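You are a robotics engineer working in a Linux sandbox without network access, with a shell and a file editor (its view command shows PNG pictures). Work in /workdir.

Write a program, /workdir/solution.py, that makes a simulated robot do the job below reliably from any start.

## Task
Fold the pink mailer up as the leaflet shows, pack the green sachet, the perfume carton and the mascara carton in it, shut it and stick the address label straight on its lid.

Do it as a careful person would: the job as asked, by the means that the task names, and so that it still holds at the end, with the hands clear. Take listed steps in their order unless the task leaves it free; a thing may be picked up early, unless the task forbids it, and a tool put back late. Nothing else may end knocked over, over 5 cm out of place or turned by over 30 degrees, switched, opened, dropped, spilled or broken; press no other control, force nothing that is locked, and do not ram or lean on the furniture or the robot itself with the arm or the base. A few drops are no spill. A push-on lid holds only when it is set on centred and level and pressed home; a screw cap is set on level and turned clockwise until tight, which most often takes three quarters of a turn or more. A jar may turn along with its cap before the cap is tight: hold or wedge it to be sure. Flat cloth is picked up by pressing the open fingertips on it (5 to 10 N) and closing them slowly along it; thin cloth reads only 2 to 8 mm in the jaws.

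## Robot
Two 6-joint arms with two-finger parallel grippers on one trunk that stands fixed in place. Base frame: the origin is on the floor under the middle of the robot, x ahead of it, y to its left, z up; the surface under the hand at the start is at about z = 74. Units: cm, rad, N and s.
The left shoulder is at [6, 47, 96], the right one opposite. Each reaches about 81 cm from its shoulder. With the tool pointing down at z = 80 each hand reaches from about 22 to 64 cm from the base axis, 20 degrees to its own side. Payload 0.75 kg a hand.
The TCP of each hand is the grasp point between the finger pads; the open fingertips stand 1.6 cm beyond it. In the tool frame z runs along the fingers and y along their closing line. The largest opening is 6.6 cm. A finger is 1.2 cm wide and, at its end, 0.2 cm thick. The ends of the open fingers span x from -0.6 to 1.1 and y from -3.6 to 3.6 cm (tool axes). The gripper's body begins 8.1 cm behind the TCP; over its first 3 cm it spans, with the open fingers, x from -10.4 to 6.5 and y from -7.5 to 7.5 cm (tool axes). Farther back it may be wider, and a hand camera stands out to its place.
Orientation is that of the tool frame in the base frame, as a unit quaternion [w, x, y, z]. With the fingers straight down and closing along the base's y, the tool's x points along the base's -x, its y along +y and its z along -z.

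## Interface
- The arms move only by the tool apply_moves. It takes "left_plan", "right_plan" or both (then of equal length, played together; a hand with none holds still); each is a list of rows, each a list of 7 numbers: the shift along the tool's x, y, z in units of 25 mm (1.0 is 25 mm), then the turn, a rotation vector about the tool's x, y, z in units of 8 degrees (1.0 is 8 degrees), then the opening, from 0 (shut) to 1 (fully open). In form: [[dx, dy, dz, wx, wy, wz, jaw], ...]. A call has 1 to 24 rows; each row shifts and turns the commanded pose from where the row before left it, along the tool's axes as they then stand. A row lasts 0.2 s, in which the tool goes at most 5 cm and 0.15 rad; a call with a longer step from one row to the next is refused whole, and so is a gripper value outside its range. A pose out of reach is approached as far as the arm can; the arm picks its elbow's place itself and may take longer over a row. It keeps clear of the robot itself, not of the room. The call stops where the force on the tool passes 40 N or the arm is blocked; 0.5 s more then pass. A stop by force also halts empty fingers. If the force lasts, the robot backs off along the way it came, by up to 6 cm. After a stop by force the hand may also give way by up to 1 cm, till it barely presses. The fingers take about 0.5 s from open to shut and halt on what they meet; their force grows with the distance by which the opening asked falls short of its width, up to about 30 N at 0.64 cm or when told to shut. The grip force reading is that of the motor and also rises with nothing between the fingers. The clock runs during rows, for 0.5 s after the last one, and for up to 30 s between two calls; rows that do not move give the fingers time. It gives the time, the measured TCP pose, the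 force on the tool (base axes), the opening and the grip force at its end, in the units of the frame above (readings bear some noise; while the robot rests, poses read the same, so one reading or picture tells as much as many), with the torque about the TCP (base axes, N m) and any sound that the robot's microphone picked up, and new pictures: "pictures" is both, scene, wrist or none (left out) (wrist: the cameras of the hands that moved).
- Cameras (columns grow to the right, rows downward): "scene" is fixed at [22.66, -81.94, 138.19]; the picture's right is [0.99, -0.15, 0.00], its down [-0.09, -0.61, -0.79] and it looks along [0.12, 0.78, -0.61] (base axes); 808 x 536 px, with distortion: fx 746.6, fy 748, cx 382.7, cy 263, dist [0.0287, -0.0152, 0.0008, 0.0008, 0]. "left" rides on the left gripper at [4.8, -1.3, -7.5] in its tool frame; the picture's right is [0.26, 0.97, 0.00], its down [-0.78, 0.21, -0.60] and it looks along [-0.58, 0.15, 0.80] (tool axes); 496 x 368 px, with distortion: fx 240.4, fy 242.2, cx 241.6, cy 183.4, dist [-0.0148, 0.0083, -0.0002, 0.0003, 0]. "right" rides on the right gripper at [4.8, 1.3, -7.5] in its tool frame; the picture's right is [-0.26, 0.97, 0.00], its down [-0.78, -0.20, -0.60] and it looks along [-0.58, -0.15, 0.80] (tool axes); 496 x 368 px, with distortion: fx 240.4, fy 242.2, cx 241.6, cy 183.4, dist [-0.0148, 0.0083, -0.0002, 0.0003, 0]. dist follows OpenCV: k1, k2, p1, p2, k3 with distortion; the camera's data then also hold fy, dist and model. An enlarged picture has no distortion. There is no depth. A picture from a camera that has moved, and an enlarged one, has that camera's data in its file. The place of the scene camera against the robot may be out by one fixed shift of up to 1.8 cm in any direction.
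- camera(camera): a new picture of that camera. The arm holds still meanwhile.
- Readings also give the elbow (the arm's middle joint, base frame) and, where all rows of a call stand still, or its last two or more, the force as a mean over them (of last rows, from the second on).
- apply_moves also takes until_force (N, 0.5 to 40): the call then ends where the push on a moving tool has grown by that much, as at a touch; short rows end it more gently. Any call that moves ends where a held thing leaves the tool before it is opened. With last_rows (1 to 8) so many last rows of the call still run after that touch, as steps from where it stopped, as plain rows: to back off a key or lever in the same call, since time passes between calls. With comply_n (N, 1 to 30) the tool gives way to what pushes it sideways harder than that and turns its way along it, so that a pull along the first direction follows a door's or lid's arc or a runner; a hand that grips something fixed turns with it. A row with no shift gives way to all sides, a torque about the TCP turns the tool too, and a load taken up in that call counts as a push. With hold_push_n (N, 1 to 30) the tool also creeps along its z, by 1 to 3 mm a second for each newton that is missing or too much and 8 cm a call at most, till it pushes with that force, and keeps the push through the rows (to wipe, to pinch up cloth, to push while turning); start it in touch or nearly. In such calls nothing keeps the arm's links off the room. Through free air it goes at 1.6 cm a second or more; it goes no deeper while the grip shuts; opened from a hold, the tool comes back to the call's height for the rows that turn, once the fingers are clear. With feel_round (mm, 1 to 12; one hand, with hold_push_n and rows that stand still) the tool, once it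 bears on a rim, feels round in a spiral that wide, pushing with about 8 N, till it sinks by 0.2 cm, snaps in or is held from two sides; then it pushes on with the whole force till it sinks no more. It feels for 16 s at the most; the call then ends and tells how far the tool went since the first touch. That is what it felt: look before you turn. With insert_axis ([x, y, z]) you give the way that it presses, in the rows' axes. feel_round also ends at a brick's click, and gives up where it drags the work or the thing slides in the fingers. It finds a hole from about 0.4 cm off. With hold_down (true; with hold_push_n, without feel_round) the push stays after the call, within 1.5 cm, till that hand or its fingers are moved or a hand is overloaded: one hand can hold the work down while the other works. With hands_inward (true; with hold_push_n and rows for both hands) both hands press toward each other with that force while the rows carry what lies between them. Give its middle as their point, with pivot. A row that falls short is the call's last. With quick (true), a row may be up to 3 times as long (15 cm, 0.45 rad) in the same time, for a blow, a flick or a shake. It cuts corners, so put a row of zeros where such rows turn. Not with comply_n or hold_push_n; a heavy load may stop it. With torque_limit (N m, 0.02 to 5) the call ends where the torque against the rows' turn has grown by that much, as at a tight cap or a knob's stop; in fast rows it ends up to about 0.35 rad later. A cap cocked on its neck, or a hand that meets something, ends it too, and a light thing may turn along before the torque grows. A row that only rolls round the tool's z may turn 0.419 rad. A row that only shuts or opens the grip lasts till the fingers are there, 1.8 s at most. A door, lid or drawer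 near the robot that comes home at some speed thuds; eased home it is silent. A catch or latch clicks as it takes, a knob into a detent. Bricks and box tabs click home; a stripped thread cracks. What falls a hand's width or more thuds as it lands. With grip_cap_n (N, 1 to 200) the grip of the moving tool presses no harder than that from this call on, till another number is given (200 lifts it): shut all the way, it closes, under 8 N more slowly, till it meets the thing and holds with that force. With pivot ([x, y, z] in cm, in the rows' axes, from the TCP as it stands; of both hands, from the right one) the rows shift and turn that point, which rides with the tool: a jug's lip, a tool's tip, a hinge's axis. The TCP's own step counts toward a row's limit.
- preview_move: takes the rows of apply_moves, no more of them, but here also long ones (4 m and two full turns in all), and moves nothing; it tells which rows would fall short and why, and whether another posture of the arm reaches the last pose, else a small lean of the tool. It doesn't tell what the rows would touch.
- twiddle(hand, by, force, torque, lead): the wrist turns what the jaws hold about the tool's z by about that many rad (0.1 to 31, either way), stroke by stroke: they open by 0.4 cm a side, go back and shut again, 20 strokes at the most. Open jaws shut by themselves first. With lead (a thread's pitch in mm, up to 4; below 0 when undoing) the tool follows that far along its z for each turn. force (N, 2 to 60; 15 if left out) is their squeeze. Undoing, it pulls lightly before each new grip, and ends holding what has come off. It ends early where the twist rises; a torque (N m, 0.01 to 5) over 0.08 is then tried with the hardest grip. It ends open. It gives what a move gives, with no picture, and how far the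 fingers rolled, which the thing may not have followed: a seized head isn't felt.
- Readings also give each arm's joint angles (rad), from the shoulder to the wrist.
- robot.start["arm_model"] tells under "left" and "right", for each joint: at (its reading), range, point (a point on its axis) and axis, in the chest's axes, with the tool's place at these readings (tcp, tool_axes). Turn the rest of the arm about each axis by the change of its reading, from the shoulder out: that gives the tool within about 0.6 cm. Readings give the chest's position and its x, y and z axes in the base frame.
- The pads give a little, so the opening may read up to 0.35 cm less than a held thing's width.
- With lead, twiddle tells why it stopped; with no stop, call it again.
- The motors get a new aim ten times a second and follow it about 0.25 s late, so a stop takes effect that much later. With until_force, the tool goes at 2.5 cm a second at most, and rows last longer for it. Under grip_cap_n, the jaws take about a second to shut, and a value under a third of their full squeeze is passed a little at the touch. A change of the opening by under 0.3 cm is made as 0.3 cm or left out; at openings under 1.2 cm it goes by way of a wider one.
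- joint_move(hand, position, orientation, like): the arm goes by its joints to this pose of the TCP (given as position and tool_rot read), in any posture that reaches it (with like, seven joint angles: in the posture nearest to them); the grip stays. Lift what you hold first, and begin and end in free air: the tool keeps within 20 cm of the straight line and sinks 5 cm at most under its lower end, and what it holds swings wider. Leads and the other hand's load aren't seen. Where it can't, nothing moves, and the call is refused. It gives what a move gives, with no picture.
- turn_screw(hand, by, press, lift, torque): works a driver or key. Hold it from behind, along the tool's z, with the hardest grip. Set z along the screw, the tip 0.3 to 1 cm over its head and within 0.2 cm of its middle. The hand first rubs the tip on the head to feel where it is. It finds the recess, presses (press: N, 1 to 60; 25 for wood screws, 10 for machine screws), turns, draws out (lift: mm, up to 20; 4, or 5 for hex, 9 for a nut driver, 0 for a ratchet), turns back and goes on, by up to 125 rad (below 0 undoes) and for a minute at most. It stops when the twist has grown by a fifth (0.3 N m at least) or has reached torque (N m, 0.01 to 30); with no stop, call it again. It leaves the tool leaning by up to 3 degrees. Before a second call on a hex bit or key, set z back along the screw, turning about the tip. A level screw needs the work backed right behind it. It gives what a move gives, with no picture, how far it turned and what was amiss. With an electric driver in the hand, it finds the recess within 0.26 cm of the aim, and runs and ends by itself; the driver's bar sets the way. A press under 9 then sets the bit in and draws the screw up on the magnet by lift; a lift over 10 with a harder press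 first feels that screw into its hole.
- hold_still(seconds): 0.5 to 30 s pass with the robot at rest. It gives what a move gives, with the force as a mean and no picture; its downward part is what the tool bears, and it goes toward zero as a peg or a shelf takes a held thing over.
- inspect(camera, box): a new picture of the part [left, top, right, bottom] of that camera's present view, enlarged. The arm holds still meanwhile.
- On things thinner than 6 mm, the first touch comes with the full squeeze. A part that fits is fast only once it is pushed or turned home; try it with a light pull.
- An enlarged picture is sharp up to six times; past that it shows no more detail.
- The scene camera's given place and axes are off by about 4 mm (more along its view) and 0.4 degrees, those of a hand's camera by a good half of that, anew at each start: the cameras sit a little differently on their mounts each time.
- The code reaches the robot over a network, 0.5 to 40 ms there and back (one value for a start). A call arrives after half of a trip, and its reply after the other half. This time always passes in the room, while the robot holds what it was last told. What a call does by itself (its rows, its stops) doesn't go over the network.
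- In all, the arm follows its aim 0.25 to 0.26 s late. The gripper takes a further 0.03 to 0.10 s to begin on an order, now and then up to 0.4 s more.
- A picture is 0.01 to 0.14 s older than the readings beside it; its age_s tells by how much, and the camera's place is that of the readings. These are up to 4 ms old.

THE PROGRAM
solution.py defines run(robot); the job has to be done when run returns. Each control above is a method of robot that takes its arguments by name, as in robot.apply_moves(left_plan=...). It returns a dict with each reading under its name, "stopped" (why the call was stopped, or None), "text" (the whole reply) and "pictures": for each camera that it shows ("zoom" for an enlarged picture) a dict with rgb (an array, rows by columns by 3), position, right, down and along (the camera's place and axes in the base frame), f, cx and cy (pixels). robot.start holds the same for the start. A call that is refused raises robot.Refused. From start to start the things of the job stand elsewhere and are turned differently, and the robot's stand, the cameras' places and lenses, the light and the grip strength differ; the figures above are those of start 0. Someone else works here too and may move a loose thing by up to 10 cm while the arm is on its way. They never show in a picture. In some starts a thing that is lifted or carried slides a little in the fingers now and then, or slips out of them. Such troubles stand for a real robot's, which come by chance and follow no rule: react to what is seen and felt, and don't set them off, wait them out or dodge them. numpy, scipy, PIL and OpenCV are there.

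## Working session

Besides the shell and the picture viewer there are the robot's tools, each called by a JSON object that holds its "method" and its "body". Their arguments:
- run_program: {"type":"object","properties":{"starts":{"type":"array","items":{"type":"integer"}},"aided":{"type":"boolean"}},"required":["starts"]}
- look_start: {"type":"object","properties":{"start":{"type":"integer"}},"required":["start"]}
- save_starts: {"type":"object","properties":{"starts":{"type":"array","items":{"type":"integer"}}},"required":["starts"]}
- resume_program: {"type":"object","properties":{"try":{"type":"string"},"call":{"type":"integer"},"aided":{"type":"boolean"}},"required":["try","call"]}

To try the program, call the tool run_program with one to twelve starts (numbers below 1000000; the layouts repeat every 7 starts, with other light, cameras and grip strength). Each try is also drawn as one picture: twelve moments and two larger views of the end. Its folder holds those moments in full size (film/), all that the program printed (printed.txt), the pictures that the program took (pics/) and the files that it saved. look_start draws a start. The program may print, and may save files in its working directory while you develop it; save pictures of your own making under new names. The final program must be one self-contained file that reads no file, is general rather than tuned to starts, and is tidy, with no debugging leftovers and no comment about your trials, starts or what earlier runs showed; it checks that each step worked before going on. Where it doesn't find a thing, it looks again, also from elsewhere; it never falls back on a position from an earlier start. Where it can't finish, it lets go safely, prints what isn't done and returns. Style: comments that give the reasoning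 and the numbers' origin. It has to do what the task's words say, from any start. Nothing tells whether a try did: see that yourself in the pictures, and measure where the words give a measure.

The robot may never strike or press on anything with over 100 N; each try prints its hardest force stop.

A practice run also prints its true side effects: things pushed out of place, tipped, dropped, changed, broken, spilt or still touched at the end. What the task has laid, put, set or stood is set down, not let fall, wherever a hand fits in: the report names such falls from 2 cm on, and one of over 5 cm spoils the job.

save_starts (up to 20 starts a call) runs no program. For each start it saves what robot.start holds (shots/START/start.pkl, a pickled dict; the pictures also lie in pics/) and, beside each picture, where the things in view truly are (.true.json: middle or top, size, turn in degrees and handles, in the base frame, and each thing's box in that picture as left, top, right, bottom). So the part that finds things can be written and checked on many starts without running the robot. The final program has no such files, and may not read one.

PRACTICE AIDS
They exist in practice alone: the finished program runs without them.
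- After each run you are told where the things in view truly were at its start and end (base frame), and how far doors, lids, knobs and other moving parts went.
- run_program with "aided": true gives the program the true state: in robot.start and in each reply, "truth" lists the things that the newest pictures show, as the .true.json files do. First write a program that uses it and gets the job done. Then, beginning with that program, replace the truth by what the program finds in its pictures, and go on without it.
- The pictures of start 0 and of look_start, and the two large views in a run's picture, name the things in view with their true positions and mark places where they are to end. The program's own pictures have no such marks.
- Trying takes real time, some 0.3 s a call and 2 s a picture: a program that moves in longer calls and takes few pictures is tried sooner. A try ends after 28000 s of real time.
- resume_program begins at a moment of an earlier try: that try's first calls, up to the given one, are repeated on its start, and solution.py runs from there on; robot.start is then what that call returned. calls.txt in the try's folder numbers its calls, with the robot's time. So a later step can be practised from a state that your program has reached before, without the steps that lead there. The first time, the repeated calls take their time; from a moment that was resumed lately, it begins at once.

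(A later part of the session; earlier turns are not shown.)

{"method": "run_program", "body": {"starts": [2], "aided": true}}

```text
start 2: the program ran to its end; ended at 41 s after 33 calls; force stops 0; side effects: swap box is still touched; picture: runs/014_start2/film.png
truly, at the start (base frame, cm): pink mailer middle [37.0, -1.5, 74.1], turned -85.0 degrees; green sachet middle [46.6, -34.2, 78.4], turned -90.0 degrees; pink mailer inside top [37.4, -1.5, 74.3], turned -85.0 degrees; perfume carton middle [39.1, -34.2, 77.2], turned -87.0 degrees; mascara carton middle [31.6, -34.2, 77.2], turned -81.0 degrees; address label middle [38.8, 37.5, 81.5], turned -105.0 degrees; pink mailer left outer wall middle [35.8, 10.9, 74.1], turned to -0.0 degrees (shut 90.0, open 0.0); pink mailer left front ear middle [27.3, 9.2, 74.1], turned to -0.0 degrees (shut 90.0, open 0.0); pink mailer front wall middle [28.2, -2.3, 74.1], turned to 0.0 degrees (shut 90.0, open 0.0); pink mailer left wall top middle [35.5, 14.4, 74.1], turned to 0.0 degrees (shut 90.0, open 0.0); pink mailer left back ear middle [44.6, 10.7, 74.1], turned to 0.0 degrees (shut 90.0, open 0.0); pink mailer back wall middle [45.7, -0.7, 74.1], turned to -0.0 degrees (shut 90.0, open 0.0); pink mailer left inner wall middle [35.2, 17.8, 74.1], turned to 0.0 degrees (shut 90.0, open 0.0); pink mailer right outer wall middle [38.1, -14.0, 74.1], turned to -0.0 degrees (shut 90.0, open 0.0); pink mailer right front ear middle [29.4, -13.7, 74.1], turned to -0.0 degrees (shut 90.0, open 0.0); pink mailer left lid wing middle [53.4, 10.5, 74.1], turned to 0.0 degrees (shut 90.0, open 0.0)
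truly, at the end (base frame, cm): pink mailer middle [36.9, -0.9, 74.1], turned -85.0 degrees; green sachet middle [46.6, -34.2, 78.4], turned -90.0 degrees; pink mailer inside top [37.3, -0.9, 74.3], turned -85.0 degrees; perfume carton middle [39.1, -34.2, 77.2], turned -87.0 degrees; mascara carton middle [31.6, -34.2, 77.2], turned -81.0 degrees; address label middle [38.8, 37.5, 81.5], turned -105.0 degrees; pink mailer front wall middle [28.1, -1.7, 74.2], turned to 0.3 degrees (shut 90.0, open 0.0); pink mailer left front ear middle [27.2, 9.8, 74.2], turned to 0.0 degrees (shut 90.0, open 0.0); pink mailer left outer wall middle [35.8, 11.6, 74.2], turned to 0.6 degrees (shut 90.0, open 0.0); pink mailer right wall top middle [38.3, -16.8, 74.2], turned to 0.2 degrees (shut 90.0, open 0.0); pink mailer right outer wall middle [38.0, -13.4, 74.2], turned to 0.0 degrees (shut 90.0, open 0.0); pink mailer right inner wall middle [38.6, -20.2, 74.2], turned to 0.4 degrees (shut 90.0, open 0.0); pink mailer left wall top middle [35.5, 15.0, 74.2], turned to -0.0 degrees (shut 90.0, open 0.0); pink mailer back wall middle [45.7, -0.1, 74.2], turned to -0.0 degrees (shut 90.0, open 0.0); pink mailer right front ear middle [29.2, -13.1, 74.2], turned to 0.0 degrees (shut 90.0, open 0.0); pink mailer left back ear middle [44.5, 11.3, 74.2], turned to 0.0 degrees (shut 90.0, open 0.0)
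truly, parts that move: pink mailer left outer wall turns from 90 (shut) to 0 (open) degrees: -0 at the start, -0 to 0.7 on the way, 0.6 at the end; pink mailer left front ear turns from 90 (shut) to 0 (open) degrees: -0 at the start, -0 to -0 on the way, 0 at the end; pink mailer front wall turns from 90 (shut) to 0 (open) degrees: 0 at the start, 0 to 0.3 on the way, 0.3 at the end; pink mailer left wall top turns from 90 (shut) to 0 (open) degrees: 0 at the start, 0 to 0 on the way, -0 at the end; pink mailer left back ear turns from 90 (shut) to 0 (open) degrees: 0 at the start, 0 to 0 on the way, 0 at the end; pink mailer back wall turns from 90 (shut) to 0 (open) degrees: -0 at the start, -0 to -0 on the way, -0 at the end; pink mailer left inner wall turns from 90 (shut) to 0 (open) degrees: 0 at the start, 0 to 0 on the way, -0 at the end; pink mailer right outer wall turns from 90 (shut) to 0 (open) degrees: -0 at the start, -0 to 3.1 on the way, 0 at the end
box [37.  -1.5 74. ] 5.0 0
l 4.5 tip -2.8 3.2 1.4 err 1.1 -1.8 3.3 F -1.5 3.1 20.1 |  | 37.0 -1.5 74.1 y5 t0
[-0.    0.97  0.26]
r 12.2 tip -7.8 -15.8 -0.0 err 0.5 0.1 0.2 F 2.3 1.0 2.4 |  | 37.0 -1.5 74.1 y5 t0
r 13.6 tip -8.2 -15.1 -0.1 err 0.5 -1.8 -0.1 F -4.8 -15.9 10.2 |  | 37.0 -1.5 74.2 y5 t0
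r 14.5 tip -8.2 -14.9 -0.1 err 0.6 -1.0 -0.3 F 2.8 -5.0 5.0 |  | 37.0 -1.4 74.1 y5 t0
r 15.6 tip -8.2 -14.9 0.5 err 0.6 -1.0 -0.7 F 4.0 -2.4 -5.6 | RFE=6.7 | 37.0 -1.4 74.1 y5 t0
r 16.5 tip -8.2 -14.8 1.2 err 0.6 -0.9 -0.7 F 3.1 -2.2 -4.1 | RFE=14.1 | 37.0 -1.4 74.1 y5 t0
r 17.4 tip -8.9 -14.2 1.7 err -0.1 -0.4 -0.6 F 0.8 0.8 -3.7 |  | 37.0 -1.4 74.1 y5 t0
r 18.1 tip -8.9 -14.2 2.0 err -0.0 -0.5 -0.7 F -0.9 -0.4 -3.7 |  | 37.0 -1.4 74.1 y5 t0
r 19.0 tip -8.9 -14.0 2.7 err -0.1 -0.6 -0.7 F 0.2 -0.5 -4.1 |  | 37.0 -1.4 74.1 y5 t0
r 19.9 tip -8.9 -13.6 3.3 err -0.0 -0.6 -0.7 F -0.8 -1.3 -4.2 |  | 37.0 -1.4 74.1 y5 t0
r 20.9 tip -8.8 -13.2 3.7 err -0.0 -0.6 -0.7 F 0.5 -1.0 -3.6 |  | 37.0 -1.4 74.1 y5 t0
box [37.  -1.4 74. ] 5.0 0
r 27.9 tip -0.3 -23.7 0.0 err 0.3 0.4 0.2 F 1.6 2.4 0.2 |  | 37.0 -1.4 74.1 y5 t0
r 29.2 tip -0.5 -22.6 0.1 err 0.5 -1.5 0.1 F -6.3 -10.1 3.6 |  | 37.0 -1.2 74.1 y5 t0
r 30.1 tip -0.4 -22.3 0.1 err 0.8 -1.4 -0.2 F 3.4 -6.3 -0.1 |  | 37.0 -0.9 74.1 y6 t0
r 31.2 tip -0.4 -22.3 0.7 err 0.8 -1.4 -0.6 F 5.1 -5.0 -4.1 | RIW=1.1 RWT=1.3 ROW=1.8 | 36.9 -0.9 74.1 y6 t0
r 32.4 tip -0.7 -22.2 1.6 err 0.6 -1.4 -0.7 F 2.4 -6.6 -3.9 | RIW=3.7 RWT=4.0 ROW=3.1 | 36.9 -0.9 74.1 y5 t0
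r 33.5 tip -1.6 -20.9 2.6 err -0.3 -0.2 -0.7 F -0.6 -1.9 -4.9 |  | 36.9 -0.9 74.1 y5 t0
r 34.6 tip -1.5 -20.9 3.7 err -0.1 -0.4 -0.7 F 0.5 -0.7 -3.9 |  | 36.9 -0.9 74.1 y5 t0
r 35.7 tip -1.6 -20.5 4.7 err -0.2 -0.3 -0.7 F 0.5 -1.5 -4.4 |  | 36.9 -0.9 74.1 y5 t0
r 37.4 tip -1.6 -19.8 6.7 err -0.2 -0.4 -0.7 F -0.8 -1.3 -3.7 |  | 36.9 -0.9 74.1 y5 t0
r 39.1 tip -1.5 -18.6 8.2 err -0.1 -0.4 -0.8 F -0.3 -0.5 -4.2 |  | 36.9 -0.9 74.1 y5 t0
r 40.6 tip -1.4 -17.3 9.8 err -0.0 -0.4 -0.7 F -0.2 -1.4 -3.7 |  | 36.9 -0.9 74.1 y5 t0
|  | 36.9 -0.9 74.1 y5 t0
```

```bash
cd /workdir
cat > dev/p1_motion.py <<'EOF'
import numpy as np
import cv2
from scipy.spatial.transform import Rotation

HANDS = ("left", "right")
TIP = 1.65          # fingertips beyond the TCP
HALF_OPEN = 3.3     # half of the largest opening


def rotv(v):
    return cv2.Rodrigues(np.asarray(v, float))[0]


def logr(R):
    return Rotation.from_matrix(R).as_rotvec()


def rx(a):
    c, s = np.cos(a), np.sin(a)
    return np.array([[1, 0, 0], [0, c, -s], [0, s, c]])


def ry(a):
    c, s = np.cos(a), np.sin(a)
    return np.array([[c, 0, s], [0, 1, 0], [-s, 0, c]])


def rz(a):
    c, s = np.cos(a), np.sin(a)
    return np.array([[c, -s, 0], [s, c, 0], [0, 0, 1]])


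rad, deg, norm = np.radians, np.degrees, np.linalg.norm
DOWN = np.diag([-1.0, 1.0, -1.0])


def vec(*a):
    return np.array(a, float)


def tool(azimuth, tilt, roll=0):
    """Fingers lean by tilt from straight down toward azimuth. With roll 0 the hand camera hangs
    underneath and the jaws close sideways; with roll +-90 one finger is below the other."""
    return rz(rad(azimuth)) @ ry(-rad(tilt)) @ DOWN @ rz(rad(roll))


SHOULDER = {"left": vec(6, 47, 96), "right": vec(6, -47, 96)}
SIDE = {"left": 1, "right": -1}
UPPER, FORE, HAND = vec(5.96, 0, 30), 30.0, 19.97
STIFFNESS = vec(43, 265, 227, 10.4, 45, 10.4)
LAG = vec(4, 11.5, 9.5, 3, 3, 5) * 1e-3
SAG = vec(0, 5.5, -1.5, 0, 0, 0) * 1e-3


def chain(hand, q):
    """TCP, tool axes, and each joint's point and axis, for angles counted the same way on both arms."""
    R = rz(q[0]); p = SHOULDER[hand]
    points, axes = [p, p], [R[:, 2], R[:, 1]]
    R = R @ ry(q[1]); p = p + R @ UPPER
    points.append(p); axes.append(R[:, 1])
    R = R @ ry(q[2]); p = p + FORE * R[:, 2]
    points += [p, p, p]; axes.append(R[:, 2])
    R = R @ rz(q[3]); axes.append(R[:, 1])
    R = R @ ry(q[4]); axes.append(R[:, 2])
    R = R @ rz(q[5])
    return p + HAND * R[:, 2], R, np.array(points), np.array(axes)


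def joints(hand, p, R, near=None):
    """Elbow-up inverse of chain(); None where the wrist is out of reach."""
    w = p - HAND * R[:, 2] - SHOULDER[hand]
    upper, crank = norm(UPPER), np.arctan2(UPPER[0], UPPER[2])
    c = (w @ w - upper ** 2 - FORE ** 2) / (2 * upper * FORE)
    if abs(c) > 0.995:
        return None
    bend, yaw = np.arccos(c), np.arctan2(w[1], w[0])
    lift = np.arctan2(np.hypot(w[0], w[1]), w[2]) - np.arctan2(FORE * np.sin(bend), upper + FORE * np.cos(bend)) - crank
    M = (rz(yaw) @ ry(lift + bend + crank)).T @ R
    a, b, c = np.arctan2(M[1, 2], M[0, 2]), np.arccos(np.clip(M[2, 2], -1, 1)), np.arctan2(M[2, 1], -M[2, 0])
    q = vec(yaw, lift, bend + crank, a, b, c)
    if near is not None:
        other = q + vec(0, 0, 0, np.pi, -2 * b, np.pi)
        both = [near + (x - near + np.pi) % (2 * np.pi) - np.pi for x in (q, other)]
        q = min(both, key=lambda x: norm(x - near))
    return q


def read_joints(reply, hand):
    a, s = reply[hand + "_joint angles"], -SIDE[hand]
    q = vec(s * a[0], a[1], a[3], s * a[4], a[5], s * a[6])
    return q


def read_pose(reply, hand):
    w, x, y, z = reply[hand + "_tool_rot"]
    return vec(*reply[hand + "_position"]), Rotation.from_quat([x, y, z, w]).as_matrix()
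EOF
cat > dev/exp1.py <<'EOF'
import pickle, time, glob
np.set_printoptions(precision=2, suppress=True, linewidth=160)
class Exp:
    def __init__(s,robot):
        s.robot=robot; s.last=robot.start; s.hist=[]; s.pics=[]
        s.st=dict(cmd={h:read_pose(s.last,h) for h in HANDS},q={h:read_joints(s.last,h) for h in HANDS},lag={h:np.zeros(6) for h in HANDS},
            way={h:(read_pose(s.last,h)[0]+TIP*read_pose(s.last,h)[1][:,2],read_pose(s.last,h)[1],1.0,np.zeros(3)) for h in HANDS},o=vec(0,0,74),B=np.eye(3),off={h:0 for h in HANDS})
        if robot.start['clock']>0:
            best=None
            for f in sorted(glob.glob('/workdir/runs/*/hist1.pkl')):
                for e in pickle.load(open(f,'rb')):
                    d=abs(e[0]-robot.start['clock'])+np.abs(np.array(e[1])-robot.start['left_position']).sum()+np.abs(np.array(e[2])-robot.start['right_position']).sum()
                    if best is None or d<=best[0]: best=(d,e)
            print('resume',best[0]); s.st=pickle.loads(best[1][3])
    def __getattr__(s,n): return s.st[n]
    def call(s,n,**k):
        r=getattr(s.robot,n)(**k); s.last={**s.last,**r}
        if 'clock' in r:
            s.hist.append((r['clock'],r['left_position'],r['right_position'],pickle.dumps(s.st))); pickle.dump(s.hist,open('hist1.pkl','wb'))
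        if r.get('pictures'):
            s.pics.append({k:v for k,v in s.last.items() if k!='arm_model'}); pickle.dump(s.pics[-1],open(f'pic{len(s.pics):03d}.pkl','wb'))
        extra=[l for l in r['text'].split('\n') if 'short' in l or 'stopped' in l or 'sound' in l or 'click' in l or 'heard' in l]
        if extra: print('  !!',extra)
        return r
    def frame(s):
        m=[t for t in s.last['truth'] if t['name']=='pink mailer'][0]
        s.st['o']=np.array(m['centre'][:2]+[74.0]); s.st['B']=rz(rad(m['yaw']+90))
    def P(s,p,R,jaw,off=0,F=(0,0,0)):
        Rw=s.B@R; return (s.o+s.B@vec(*p)-Rw[:,1]*off*HALF_OPEN*jaw,Rw,jaw,s.B@vec(*F))
    def rows(s,h,ways,step):
        out=[]
        for w in ways:
            p0,R0,j0,F0=s.way[h]; p,R,j,F=w; r=logr(R0.T@R)
            n=max(1,int(np.ceil(max(norm(p-p0)/step,norm(r)/0.11,norm(F-F0)/8))))
            for i in range(1,n+1):
                t=i/n; Rt=R0@rotv(r*t); pt=p0+(p-p0)*t
                q=joints(h,pt-TIP*Rt[:,2],Rt,s.q[h]); assert q is not None,(h,pt)
                s.lag[h]=np.clip(s.lag[h]+2*(q-s.q[h]),-LAG,LAG); s.q[h]=q
                _,_,pts,ax=chain(h,q)
                pc,Rc,_,_=chain(h,q+s.lag[h]-SAG+np.cross(ax,(pt-pts)/100)@(F0+(F-F0)*t)/STIFFNESS)
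                a,A=s.cmd[h]; out.append([float(x) for x in (*(A.T@(pc-a)/2.5),*(deg(logr(A.T@Rc))/8),j)]); s.cmd[h]=(pc,Rc)
            s.way[h]=w
        return out
    def go(s,step=3.5,still=0,quiet=False,**kw):
        pl={h:s.rows(h,kw.pop(h),step) for h in HANDS if h in kw}
        n=max(map(len,pl.values()))+still
        for h in pl: pl[h]+=[[0]*6+[s.way[h][2]]]*(n-len(pl[h]))
        for i in range(0,n,24):
            k=dict(kw)
            if i+24<n: k.pop('pictures',None)
            s.call('apply_moves',**{h+'_plan':pl[h][i:i+24] for h in pl},**k)
        if not quiet:
            f=lambda v:' '.join(f'{a:.1f}' for a in v)
            for h in pl: print(h[0],s.last['clock'],'tip',f(s.tip(h)),'err',f(s.err(h)),'F',f(s.B.T@s.last[h+'_wrist_force']),end=' ')
            s.ang()
    def err(s,h):
        p,R=read_pose(s.last,h); return s.B.T@(p+TIP*R[:,2]-s.way[h][0])
    def tip(s,h):
        p,R=read_pose(s.last,h); return s.B.T@(p+R@[0,s.off[h]*HALF_OPEN*s.way[h][2],TIP]-s.o)
    def ang(s):
        T=s.last.get('truth',[]); m=[t for t in T if t['name']=='pink mailer']
        print('|',' '.join(''.join(w[0] for w in t['name'][12:].split()).upper()+'='+str(t['now']) for t in T if 'now' in t and abs(t['now'])>0.9),'|',*[f"{t['centre'][0]} {t['centre'][1]} {t['centre'][2]} y{t['yaw']+90:.0f} t{t['tilt']}" for t in m])
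    def now(s,n): return ([t['now'] for t in s.last['truth'] if t['name']=='pink mailer '+n]+[np.nan])[0]
    def look(s,c='scene'): s.call('camera',camera=c); s.ang()
EOF
cat dev/p1_motion.py dev/exp1.py > solution.py; cat >> solution.py <<'EOF'
def run(robot):
    b=Exp(robot); b.frame(); P=b.P
    H=tool(-90,50); W=tool(90,15,90); O=-1; b.off['right']=O
    b.go(left=[P([-3,6,15],H,0),P([-3,3,3],H,0),P([-3,3,1.3],H,0),P([-3,3,1.2],H,0,F=[0,0,-14])],right=[P([-8,-16,12],W,1,O)],pictures='both')
    def lift(u,hv,L,e,angs,F):
        b.go(right=[P([u,hv-L-1.5,8],W,1,O),P([u,hv-L-1.5,1],W,1,O),P([u,hv-L-1.5,-0.1],W,1,O,F=[0,0,-2])])
        def arc(a,r,F=0):
            a=rad(a); return P([u,hv+e-r*np.cos(a),r*np.sin(a)],W,1,O,F=[0,F*np.cos(a),-F*np.sin(a)])
        b.go(right=[P([u,hv+e-L+0.3,-0.1],W,1,O,F=[0,F,-2])],step=1)
        for a in angs:
            b.go(right=[arc(a,L-0.3-min(0.8,rad(a)*L*0.6),F)],step=0.4)
        return arc
    arc=lift(-8.2,-8.98,5.27,-0.8,(5,10,15,20,30,40,50),3)
    if b.now('right front ear')>20:
        b.go(right=[arc(50,7)])
        b.go(right=[arc(5,7),arc(5,4.5),arc(30,4.2),arc(50,4.2)],step=1.5)
        for a in (70,90,110,130):
            b.go(right=[arc(x,4) for x in range(70,a+1,10)],step=1)
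            b.go(right=[arc(x,4.2) for x in range(a,29,-20)]+[arc(25,4.2)])
        for t in (2,6):
            b.call('hold_still',seconds=t); b.ang()
    b.go(right=[P([-8,-16,9],W,1,O)],quiet=True)
    b.frame()
    arc=lift(-0.5,-9.31,13.1,-0.5,(3,6,10,15,20,25,30),3)
    b.go(right=[arc(30,16)],pictures='wrist')
EOF
```

```text
(no output)
```

{"method": "run_program", "body": {"starts": [2], "aided": true}}

```text
start 2: the program ran to its end; ended at 52 s after 33 calls; force stops 0; side effects: swap box is still touched; picture: runs/015_start2/film.png
truly, at the start (base frame, cm): pink mailer middle [37.0, -1.5, 74.1], turned -85.0 degrees; green sachet middle [46.6, -34.2, 78.4], turned -90.0 degrees; pink mailer inside top [37.4, -1.5, 74.3], turned -85.0 degrees; perfume carton middle [39.1, -34.2, 77.2], turned -87.0 degrees; mascara carton middle [31.6, -34.2, 77.2], turned -81.0 degrees; address label middle [38.8, 37.5, 81.5], turned -105.0 degrees; pink mailer left outer wall middle [35.8, 10.9, 74.1], turned to -0.0 degrees (shut 90.0, open 0.0); pink mailer left front ear middle [27.3, 9.2, 74.1], turned to -0.0 degrees (shut 90.0, open 0.0); pink mailer front wall middle [28.2, -2.3, 74.1], turned to 0.0 degrees (shut 90.0, open 0.0); pink mailer left wall top middle [35.5, 14.4, 74.1], turned to 0.0 degrees (shut 90.0, open 0.0); pink mailer left back ear middle [44.6, 10.7, 74.1], turned to 0.0 degrees (shut 90.0, open 0.0); pink mailer back wall middle [45.7, -0.7, 74.1], turned to -0.0 degrees (shut 90.0, open 0.0); pink mailer left inner wall middle [35.2, 17.8, 74.1], turned to 0.0 degrees (shut 90.0, open 0.0); pink mailer right outer wall middle [38.1, -14.0, 74.1], turned to -0.0 degrees (shut 90.0, open 0.0); pink mailer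 right front ear middle [29.4, -13.7, 74.1], turned to -0.0 degrees (shut 90.0, open 0.0); pink mailer left lid wing middle [53.4, 10.5, 74.1], turned to 0.0 degrees (shut 90.0, open 0.0)
truly, at the end (base frame, cm): pink mailer middle [36.9, 0.2, 74.1], turned -86.0 degrees; green sachet middle [46.6, -34.2, 78.4], turned -90.0 degrees; pink mailer inside top [37.3, 0.2, 74.3], turned -86.0 degrees; perfume carton middle [39.1, -34.2, 77.2], turned -87.0 degrees; mascara carton middle [31.6, -34.2, 77.2], turned -81.0 degrees; address label middle [38.8, 37.5, 81.5], turned -105.0 degrees; pink mailer front wall middle [28.1, -0.5, 74.2], turned to 0.3 degrees (shut 90.0, open 0.0); pink mailer right inner wall middle [38.2, -19.2, 74.3], turned to -1.6 degrees (shut 90.0, open 0.0); pink mailer left front ear middle [27.4, 11.0, 74.2], turned to 0.2 degrees (shut 90.0, open 0.0); pink mailer left outer wall middle [36.0, 12.6, 74.2], turned to 0.6 degrees (shut 90.0, open 0.0); pink mailer right wall top middle [38.0, -15.8, 74.2], turned to 3.5 degrees (shut 90.0, open 0.0); pink mailer back wall middle [45.7, 0.8, 74.2], turned to -0.0 degrees (shut 90.0, open 0.0); pink mailer right outer wall middle [37.7, -12.3, 74.2], turned to 0.0 degrees (shut 90.0, open 0.0); pink mailer right front ear middle [29.0, -11.8, 74.8], turned to 14.2 degrees (shut 90.0, open 0.0); pink mailer left wall top middle [35.7, 16.1, 74.2], turned to -0.0 degrees (shut 90.0, open 0.0); sample block middle [38.6, -34.2, 75.2], turned -90.0 degrees
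truly, parts that move: pink mailer left outer wall turns from 90 (shut) to 0 (open) degrees: -0 at the start, -0 to 0.6 on the way, 0.6 at the end; pink mailer left front ear turns from 90 (shut) to 0 (open) degrees: -0 at the start, -0 to 0.2 on the way, 0.2 at the end; pink mailer front wall turns from 90 (shut) to 0 (open) degrees: 0 at the start, 0 to 0.3 on the way, 0.3 at the end; pink mailer left wall top turns from 90 (shut) to 0 (open) degrees: 0 at the start, 0 to 0 on the way, -0 at the end; pink mailer left back ear turns from 90 (shut) to 0 (open) degrees: 0 at the start, 0 to 0.1 on the way, 0.1 at the end; pink mailer back wall turns from 90 (shut) to 0 (open) degrees: -0 at the start, -0 to -0 on the way, -0 at the end; pink mailer left inner wall turns from 90 (shut) to 0 (open) degrees: 0 at the start, 0 to 0 on the way, -0 at the end; pink mailer right outer wall turns from 90 (shut) to 0 (open) degrees: -0 at the start, -0 to 9 on the way, 0 at the end
.7 | 36.9 -1.0 74.1 y4 t0
r 10.9 tip -8.4 -14.2 1.1 err -0.2 -0.5 -0.4 F -2.0 -8.3 -3.6 | RFE=12.6 | 36.9 -0.9 74.1 y4 t0
r 11.8 tip -8.4 -13.9 1.8 err -0.2 -0.5 -0.3 F -3.1 -9.1 -3.0 | RFE=21.0 | 36.9 -0.8 74.1 y4 t0
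r 12.7 tip -8.4 -13.5 2.4 err -0.1 -0.5 -0.3 F -2.2 -9.5 -1.4 | RFE=29.1 | 36.9 -0.7 74.1 y3 t0
r 13.6 tip -8.4 -13.1 3.0 err -0.1 -0.7 -0.2 F -3.0 -9.7 0.5 | RFE=36.2 | 36.9 -0.7 74.1 y3 t0
r 14.3 tip -8.2 -14.3 5.4 err -0.0 -0.0 0.0 F 4.7 4.0 -2.9 | RFE=13.8 | 36.9 -0.7 74.1 y3 t0
r 16.7 tip -8.0 -12.5 3.3 err 0.2 -0.0 0.1 F 1.3 -1.2 -4.4 | RFE=14.2 | 36.9 -0.7 74.1 y3 t0
r 17.7 tip -8.0 -11.2 3.9 err 0.2 -0.1 0.2 F -3.0 -4.9 1.1 | RFE=14.2 | 36.9 -0.7 74.1 y3 t0
r 19.0 tip -8.2 -13.7 1.7 err 0.0 -0.1 -0.1 F 0.7 0.5 1.5 | RFE=14.2 | 36.9 -0.7 74.1 y3 t0
r 20.7 tip -8.0 -9.9 4.0 err 0.2 -0.1 0.0 F -3.1 -4.3 1.5 | RFE=14.2 | 36.9 -0.7 74.1 y3 t0
r 22.2 tip -8.2 -13.7 1.8 err -0.0 -0.1 -0.0 F 0.3 1.7 1.6 | RFE=14.2 | 36.9 -0.7 74.1 y3 t0
r 24.3 tip -8.0 -8.6 3.7 err 0.2 -0.2 -0.1 F -4.0 -5.3 1.2 | RFE=14.2 | 36.9 -0.7 74.1 y3 t0
r 26.1 tip -8.2 -13.8 1.7 err 0.0 -0.2 -0.1 F 0.7 2.1 2.2 | RFE=14.2 | 36.9 -0.7 74.1 y3 t0
r 28.6 tip -7.9 -7.4 3.1 err 0.3 -0.2 -0.0 F -2.9 -5.5 1.2 | RFE=14.2 | 36.9 -0.7 74.1 y3 t0
r 30.5 tip -8.2 -13.8 1.7 err 0.0 -0.2 -0.1 F 0.2 1.0 1.8 | RFE=14.2 | 36.9 -0.7 74.1 y3 t0
| RFE=14.2 | 36.9 -0.7 74.1 y3 t0
| RFE=14.2 | 36.9 -0.7 74.1 y3 t0
r 42.3 tip -0.7 -24.0 0.0 err -0.2 -0.1 0.1 F -0.4 0.0 10.3 | RFE=14.2 | 36.9 -0.7 74.1 y3 t0
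r 43.2 tip -0.5 -22.9 -0.0 err 0.0 -0.3 0.1 F -5.1 -11.0 8.9 | RFE=14.2 | 36.9 -0.7 74.1 y3 t0
r 44.3 tip -0.4 -22.5 0.6 err 0.1 -0.3 -0.0 F -0.5 -8.1 -3.6 | ROW=2.2 RFE=14.2 | 36.9 -0.3 74.1 y4 t0
r 45.2 tip -0.4 -22.1 1.3 err 0.2 -0.4 0.0 F -1.0 -8.2 -3.7 | RIW=3.1 RWT=3.3 ROW=2.5 RFE=14.2 | 36.9 0.1 74.1 y4 t0
r 46.4 tip -0.4 -21.9 2.1 err 0.2 -0.3 0.0 F -0.5 -7.0 -3.0 | RIW=7.0 RWT=7.1 ROW=2.4 RFE=14.2 | 36.9 0.1 74.1 y4 t0
r 47.5 tip -0.4 -21.4 3.3 err 0.2 -0.0 0.2 F 0.2 -6.3 -3.2 | RIW=12.3 RWT=12.6 ROW=2.7 RFE=14.2 | 36.9 0.2 74.1 y4 t0
r 48.6 tip -0.4 -21.0 4.3 err 0.2 0.0 0.2 F 1.6 -6.0 -2.5 | RIW=14.2 RWT=14.6 ROW=5.8 RFE=14.2 | 36.9 0.2 74.1 y4 t0
r 49.7 tip -0.4 -20.5 5.3 err 0.2 0.1 0.3 F 1.2 -5.1 -2.9 | RIW=14.6 RWT=18.4 ROW=9.0 RFE=14.2 | 36.9 0.2 74.1 y4 t0
r 50.8 tip -1.1 -19.3 6.2 err -0.6 0.9 0.2 F -0.1 -0.2 -3.7 | RWT=3.5 RIW=-1.6 RFE=14.2 | 36.9 0.2 74.1 y4 t0
r 51.7 tip -0.7 -23.7 8.1 err -0.2 -0.0 0.1 F 5.2 2.9 -2.8 | RIW=-1.6 RWT=3.5 RFE=14.2 | 36.9 0.2 74.1 y4 t0
```

```bash
cd /workdir && ls -la dev runs && cat dev/p1_motion.py
```

```text
dev:
total 8852
drwxr-xr-x 2 agent agent    4096 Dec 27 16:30 .
drwxr-xr-x 7 agent agent    4096 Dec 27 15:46 ..
-rw-r--r-- 1 agent agent    3214 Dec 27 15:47 base0.py
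-rw-r--r-- 1 agent agent    4089 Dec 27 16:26 exp0.py
-rw-r--r-- 1 agent agent    4046 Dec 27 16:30 exp1.py
-rw-r--r-- 1 agent agent     559 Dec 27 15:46 kin.py
-rw-r--r-- 1 agent agent 2237248 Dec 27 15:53 m.png
-rw-r--r-- 1 agent agent 1438711 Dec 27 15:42 m1.png
-rw-r--r-- 1 agent agent 2560559 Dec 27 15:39 m2.png
-rw-r--r-- 1 agent agent     605 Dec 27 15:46 mont.py
-rw-r--r-- 1 agent agent    3147 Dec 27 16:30 p1_motion.py
-rw-r--r-- 1 agent agent 2783117 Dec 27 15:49 rect.png

runs:
total 64
drwxr-xr-x 16 agent agent 4096 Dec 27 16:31 .
drwxr-xr-x  7 agent agent 4096 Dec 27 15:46 ..
drwxr-xr-x  4 agent agent 4096 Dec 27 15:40 002_start3
drwxr-xr-x  4 agent agent 4096 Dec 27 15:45 003_start0
drwxr-xr-x  4 agent agent 4096 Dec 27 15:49 004_start3
drwxr-xr-x  4 agent agent 4096 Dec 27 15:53 005_start3
drwxr-xr-x  4 agent agent 4096 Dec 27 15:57 006_start2
drwxr-xr-x  4 agent agent 4096 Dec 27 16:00 007_start4
drwxr-xr-x  4 agent agent 4096 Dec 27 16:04 008_start2
drwxr-xr-x  4 agent agent 4096 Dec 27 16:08 009_start2
drwxr-xr-x  4 agent agent 4096 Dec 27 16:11 010_start2
drwxr-xr-x  4 agent agent 4096 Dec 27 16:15 011_start2
drwxr-xr-x  3 agent agent 4096 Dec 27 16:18 012_start2
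drwxr-xr-x  3 agent agent 4096 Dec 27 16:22 013_start2
drwxr-xr-x  4 agent agent 4096 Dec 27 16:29 014_start2
drwxr-xr-x  4 agent agent 4096 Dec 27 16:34 015_start2
import numpy as np
import cv2
from scipy.spatial.transform import Rotation

HANDS = ("left", "right")
TIP = 1.65          # fingertips beyond the TCP
HALF_OPEN = 3.3     # half of the largest opening


def rotv(v):
    return cv2.Rodrigues(np.asarray(v, float))[0]


def logr(R):
    return Rotation.from_matrix(R).as_rotvec()


def rx(a):
    c, s = np.cos(a), np.sin(a)
    return np.array([[1, 0, 0], [0, c, -s], [0, s, c]])


def ry(a):
    c, s = np.cos(a), np.sin(a)
    return np.array([[c, 0, s], [0, 1, 0], [-s, 0, c]])


def rz(a):
    c, s = np.cos(a), np.sin(a)
    return np.array([[c, -s, 0], [s, c, 0], [0, 0, 1]])


rad, deg, norm = np.radians, np.degrees, np.linalg.norm
DOWN = np.diag([-1.0, 1.0, -1.0])


def vec(*a):
    return np.array(a, float)


def tool(azimuth, tilt, roll=0):
    """Fingers lean by tilt from straight down toward azimuth. With roll 0 the hand camera hangs
    underneath and the jaws close sideways; with roll +-90 one finger is below the other."""
    return rz(rad(azimuth)) @ ry(-rad(tilt)) @ DOWN @ rz(rad(roll))


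SHOULDER = {"left": vec(6, 47, 96), "right": vec(6, -47, 96)}
SIDE = {"left": 1, "right": -1}
UPPER, FORE, HAND = vec(5.96, 0, 30), 30.0, 19.97
STIFFNESS = vec(43, 265, 227, 10.4, 45, 10.4)
LAG = vec(4, 11.5, 9.5, 3, 3, 5) * 1e-3
SAG = vec(0, 5.5, -1.5, 0, 0, 0) * 1e-3


def chain(hand, q):
    """TCP, tool axes, and each joint's point and axis, for angles counted the same way on both arms."""
    R = rz(q[0]); p = SHOULDER[hand]
    points, axes = [p, p], [R[:, 2], R[:, 1]]
    R = R @ ry(q[1]); p = p + R @ UPPER
    points.append(p); axes.append(R[:, 1])
    R = R @ ry(q[2]); p = p + FORE * R[:, 2]
    points += [p, p, p]; axes.append(R[:, 2])
    R = R @ rz(q[3]); axes.append(R[:, 1])
    R = R @ ry(q[4]); axes.append(R[:, 2])
    R = R @ rz(q[5])
    return p + HAND * R[:, 2], R, np.array(points), np.array(axes)


def joints(hand, p, R, near=None):
    """Elbow-up inverse of chain(); None where the wrist is out of reach."""
    w = p - HAND * R[:, 2] - SHOULDER[hand]
    upper, crank = norm(UPPER), np.arctan2(UPPER[0], UPPER[2])
    c = (w @ w - upper ** 2 - FORE ** 2) / (2 * upper * FORE)
    if abs(c) > 0.995:
        return None
    bend, yaw = np.arccos(c), np.arctan2(w[1], w[0])
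    lift = np.arctan2(np.hypot(w[0], w[1]), w[2]) - np.arctan2(FORE * np.sin(bend), upper + FORE * np.cos(bend)) - crank
    M = (rz(yaw) @ ry(lift + bend + crank)).T @ R
    a, b, c = np.arctan2(M[1, 2], M[0, 2]), np.arccos(np.clip(M[2, 2], -1, 1)), np.arctan2(M[2, 1], -M[2, 0])
    q = vec(yaw, lift, bend + crank, a, b, c)
    if near is not None:
        other = q + vec(0, 0, 0, np.pi, -2 * b, np.pi)
        both = [near + (x - near + np.pi) % (2 * np.pi) - np.pi for x in (q, other)]
        q = min(both, key=lambda x: norm(x - near))
    return q


def read_joints(reply, hand):
    a, s = reply[hand + "_joint angles"], -SIDE[hand]
    q = vec(s * a[0], a[1], a[3], s * a[4], a[5], s * a[6])
    return q


def read_pose(reply, hand):
    w, x, y, z = reply[hand + "_tool_rot"]
    return vec(*reply[hand + "_position"]), Rotation.from_quat([x, y, z, w]).as_matrix()
```

```bash
cd /workdir && cat dev/exp1.py && sed -n '/^def run/,$p' solution.py
```

```text
import pickle, time, glob
np.set_printoptions(precision=2, suppress=True, linewidth=160)
class Exp:
    def __init__(s,robot):
        s.robot=robot; s.last=robot.start; s.hist=[]; s.pics=[]
        s.st=dict(cmd={h:read_pose(s.last,h) for h in HANDS},q={h:read_joints(s.last,h) for h in HANDS},lag={h:np.zeros(6) for h in HANDS},
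            way={h:(read_pose(s.last,h)[0]+TIP*read_pose(s.last,h)[1][:,2],read_pose(s.last,h)[1],1.0,np.zeros(3)) for h in HANDS},o=vec(0,0,74),B=np.eye(3),off={h:0 for h in HANDS})
        if robot.start['clock']>0:
            best=None
            for f in sorted(glob.glob('/workdir/runs/*/hist1.pkl')):
                for e in pickle.load(open(f,'rb')):
                    d=abs(e[0]-robot.start['clock'])+np.abs(np.array(e[1])-robot.start['left_position']).sum()+np.abs(np.array(e[2])-robot.start['right_position']).sum()
                    if best is None or d<=best[0]: best=(d,e)
            print('resume',best[0]); s.st=pickle.loads(best[1][3])
    def __getattr__(s,n): return s.st[n]
    def call(s,n,**k):
        r=getattr(s.robot,n)(**k); s.last={**s.last,**r}
        if 'clock' in r:
            s.hist.append((r['clock'],r['left_position'],r['right_position'],pickle.dumps(s.st))); pickle.dump(s.hist,open('hist1.pkl','wb'))
        if r.get('pictures'):
            s.pics.append({k:v for k,v in s.last.items() if k!='arm_model'}); pickle.dump(s.pics[-1],open(f'pic{len(s.pics):03d}.pkl','wb'))
        extra=[l for l in r['text'].split('\n') if 'short' in l or 'stopped' in l or 'sound' in l or 'click' in l or 'heard' in l]
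        if extra: print('  !!',extra)
        return r
    def frame(s):
        m=[t for t in s.last['truth'] if t['name']=='pink mailer'][0]
        s.st['o']=np.array(m['centre'][:2]+[74.0]); s.st['B']=rz(rad(m['yaw']+90))
    def P(s,p,R,jaw,off=0,F=(0,0,0)):
        Rw=s.B@R; return (s.o+s.B@vec(*p)-Rw[:,1]*off*HALF_OPEN*jaw,Rw,jaw,s.B@vec(*F))
    def rows(s,h,ways,step):
        out=[]
        for w in ways:
            p0,R0,j0,F0=s.way[h]; p,R,j,F=w; r=logr(R0.T@R)
            n=max(1,int(np.ceil(max(norm(p-p0)/step,norm(r)/0.11,norm(F-F0)/8))))
            for i in range(1,n+1):
                t=i/n; Rt=R0@rotv(r*t); pt=p0+(p-p0)*t
                q=joints(h,pt-TIP*Rt[:,2],Rt,s.q[h]); assert q is not None,(h,pt)
                s.lag[h]=np.clip(s.lag[h]+2*(q-s.q[h]),-LAG,LAG); s.q[h]=q
                _,_,pts,ax=chain(h,q)
                pc,Rc,_,_=chain(h,q+s.lag[h]-SAG+np.cross(ax,(pt-pts)/100)@(F0+(F-F0)*t)/STIFFNESS)
                a,A=s.cmd[h]; out.append([float(x) for x in (*(A.T@(pc-a)/2.5),*(deg(logr(A.T@Rc))/8),j)]); s.cmd[h]=(pc,Rc)
            s.way[h]=w
        return out
    def go(s,step=3.5,still=0,quiet=False,**kw):
        pl={h:s.rows(h,kw.pop(h),step) for h in HANDS if h in kw}
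        n=max(map(len,pl.values()))+still
        for h in pl: pl[h]+=[[0]*6+[s.way[h][2]]]*(n-len(pl[h]))
        for i in range(0,n,24):
            k=dict(kw)
            if i+24<n: k.pop('pictures',None)
            s.call('apply_moves',**{h+'_plan':pl[h][i:i+24] for h in pl},**k)
        if not quiet:
            f=lambda v:' '.join(f'{a:.1f}' for a in v)
            for h in pl: print(h[0],s.last['clock'],'tip',f(s.tip(h)),'err',f(s.err(h)),'F',f(s.B.T@s.last[h+'_wrist_force']),end=' ')
            s.ang()
    def err(s,h):
        p,R=read_pose(s.last,h); return s.B.T@(p+TIP*R[:,2]-s.way[h][0])
    def tip(s,h):
        p,R=read_pose(s.last,h); return s.B.T@(p+R@[0,s.off[h]*HALF_OPEN*s.way[h][2],TIP]-s.o)
    def ang(s):
        T=s.last.get('truth',[]); m=[t for t in T if t['name']=='pink mailer']
        print('|',' '.join(''.join(w[0] for w in t['name'][12:].split()).upper()+'='+str(t['now']) for t in T if 'now' in t and abs(t['now'])>0.9),'|',*[f"{t['centre'][0]} {t['centre'][1]} {t['centre'][2]} y{t['yaw']+90:.0f} t{t['tilt']}" for t in m])
    def now(s,n): return ([t['now'] for t in s.last['truth'] if t['name']=='pink mailer '+n]+[np.nan])[0]
    def look(s,c='scene'): s.call('camera',camera=c); s.ang()
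def run(robot):
    b=Exp(robot); b.frame(); P=b.P
    H=tool(-90,50); W=tool(90,15,90); O=-1; b.off['right']=O
    b.go(left=[P([-3,6,15],H,0),P([-3,3,3],H,0),P([-3,3,1.3],H,0),P([-3,3,1.2],H,0,F=[0,0,-14])],right=[P([-8,-16,12],W,1,O)],pictures='both')
    def lift(u,hv,L,e,angs,F):
        b.go(right=[P([u,hv-L-1.5,8],W,1,O),P([u,hv-L-1.5,1],W,1,O),P([u,hv-L-1.5,-0.1],W,1,O,F=[0,0,-2])])
        def arc(a,r,F=0):
            a=rad(a); return P([u,hv+e-r*np.cos(a),r*np.sin(a)],W,1,O,F=[0,F*np.cos(a),-F*np.sin(a)])
        b.go(right=[P([u,hv+e-L+0.3,-0.1],W,1,O,F=[0,F,-2])],step=1)
        for a in angs:
            b.go(right=[arc(a,L-0.3-min(0.8,rad(a)*L*0.6),F)],step=0.4)
        return arc
    arc=lift(-8.2,-8.98,5.27,-0.8,(5,10,15,20,30,40,50),3)
    if b.now('right front ear')>20:
        b.go(right=[arc(50,7)])
        b.go(right=[arc(5,7),arc(5,4.5),arc(30,4.2),arc(50,4.2)],step=1.5)
        for a in (70,90,110,130):
            b.go(right=[arc(x,4) for x in range(70,a+1,10)],step=1)
            b.go(right=[arc(x,4.2) for x in range(a,29,-20)]+[arc(25,4.2)])
        for t in (2,6):
            b.call('hold_still',seconds=t); b.ang()
    b.go(right=[P([-8,-16,9],W,1,O)],quiet=True)
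    b.frame()
    arc=lift(-0.5,-9.31,13.1,-0.5,(3,6,10,15,20,25,30),3)
    b.go(right=[arc(30,16)],pictures='wrist')
```

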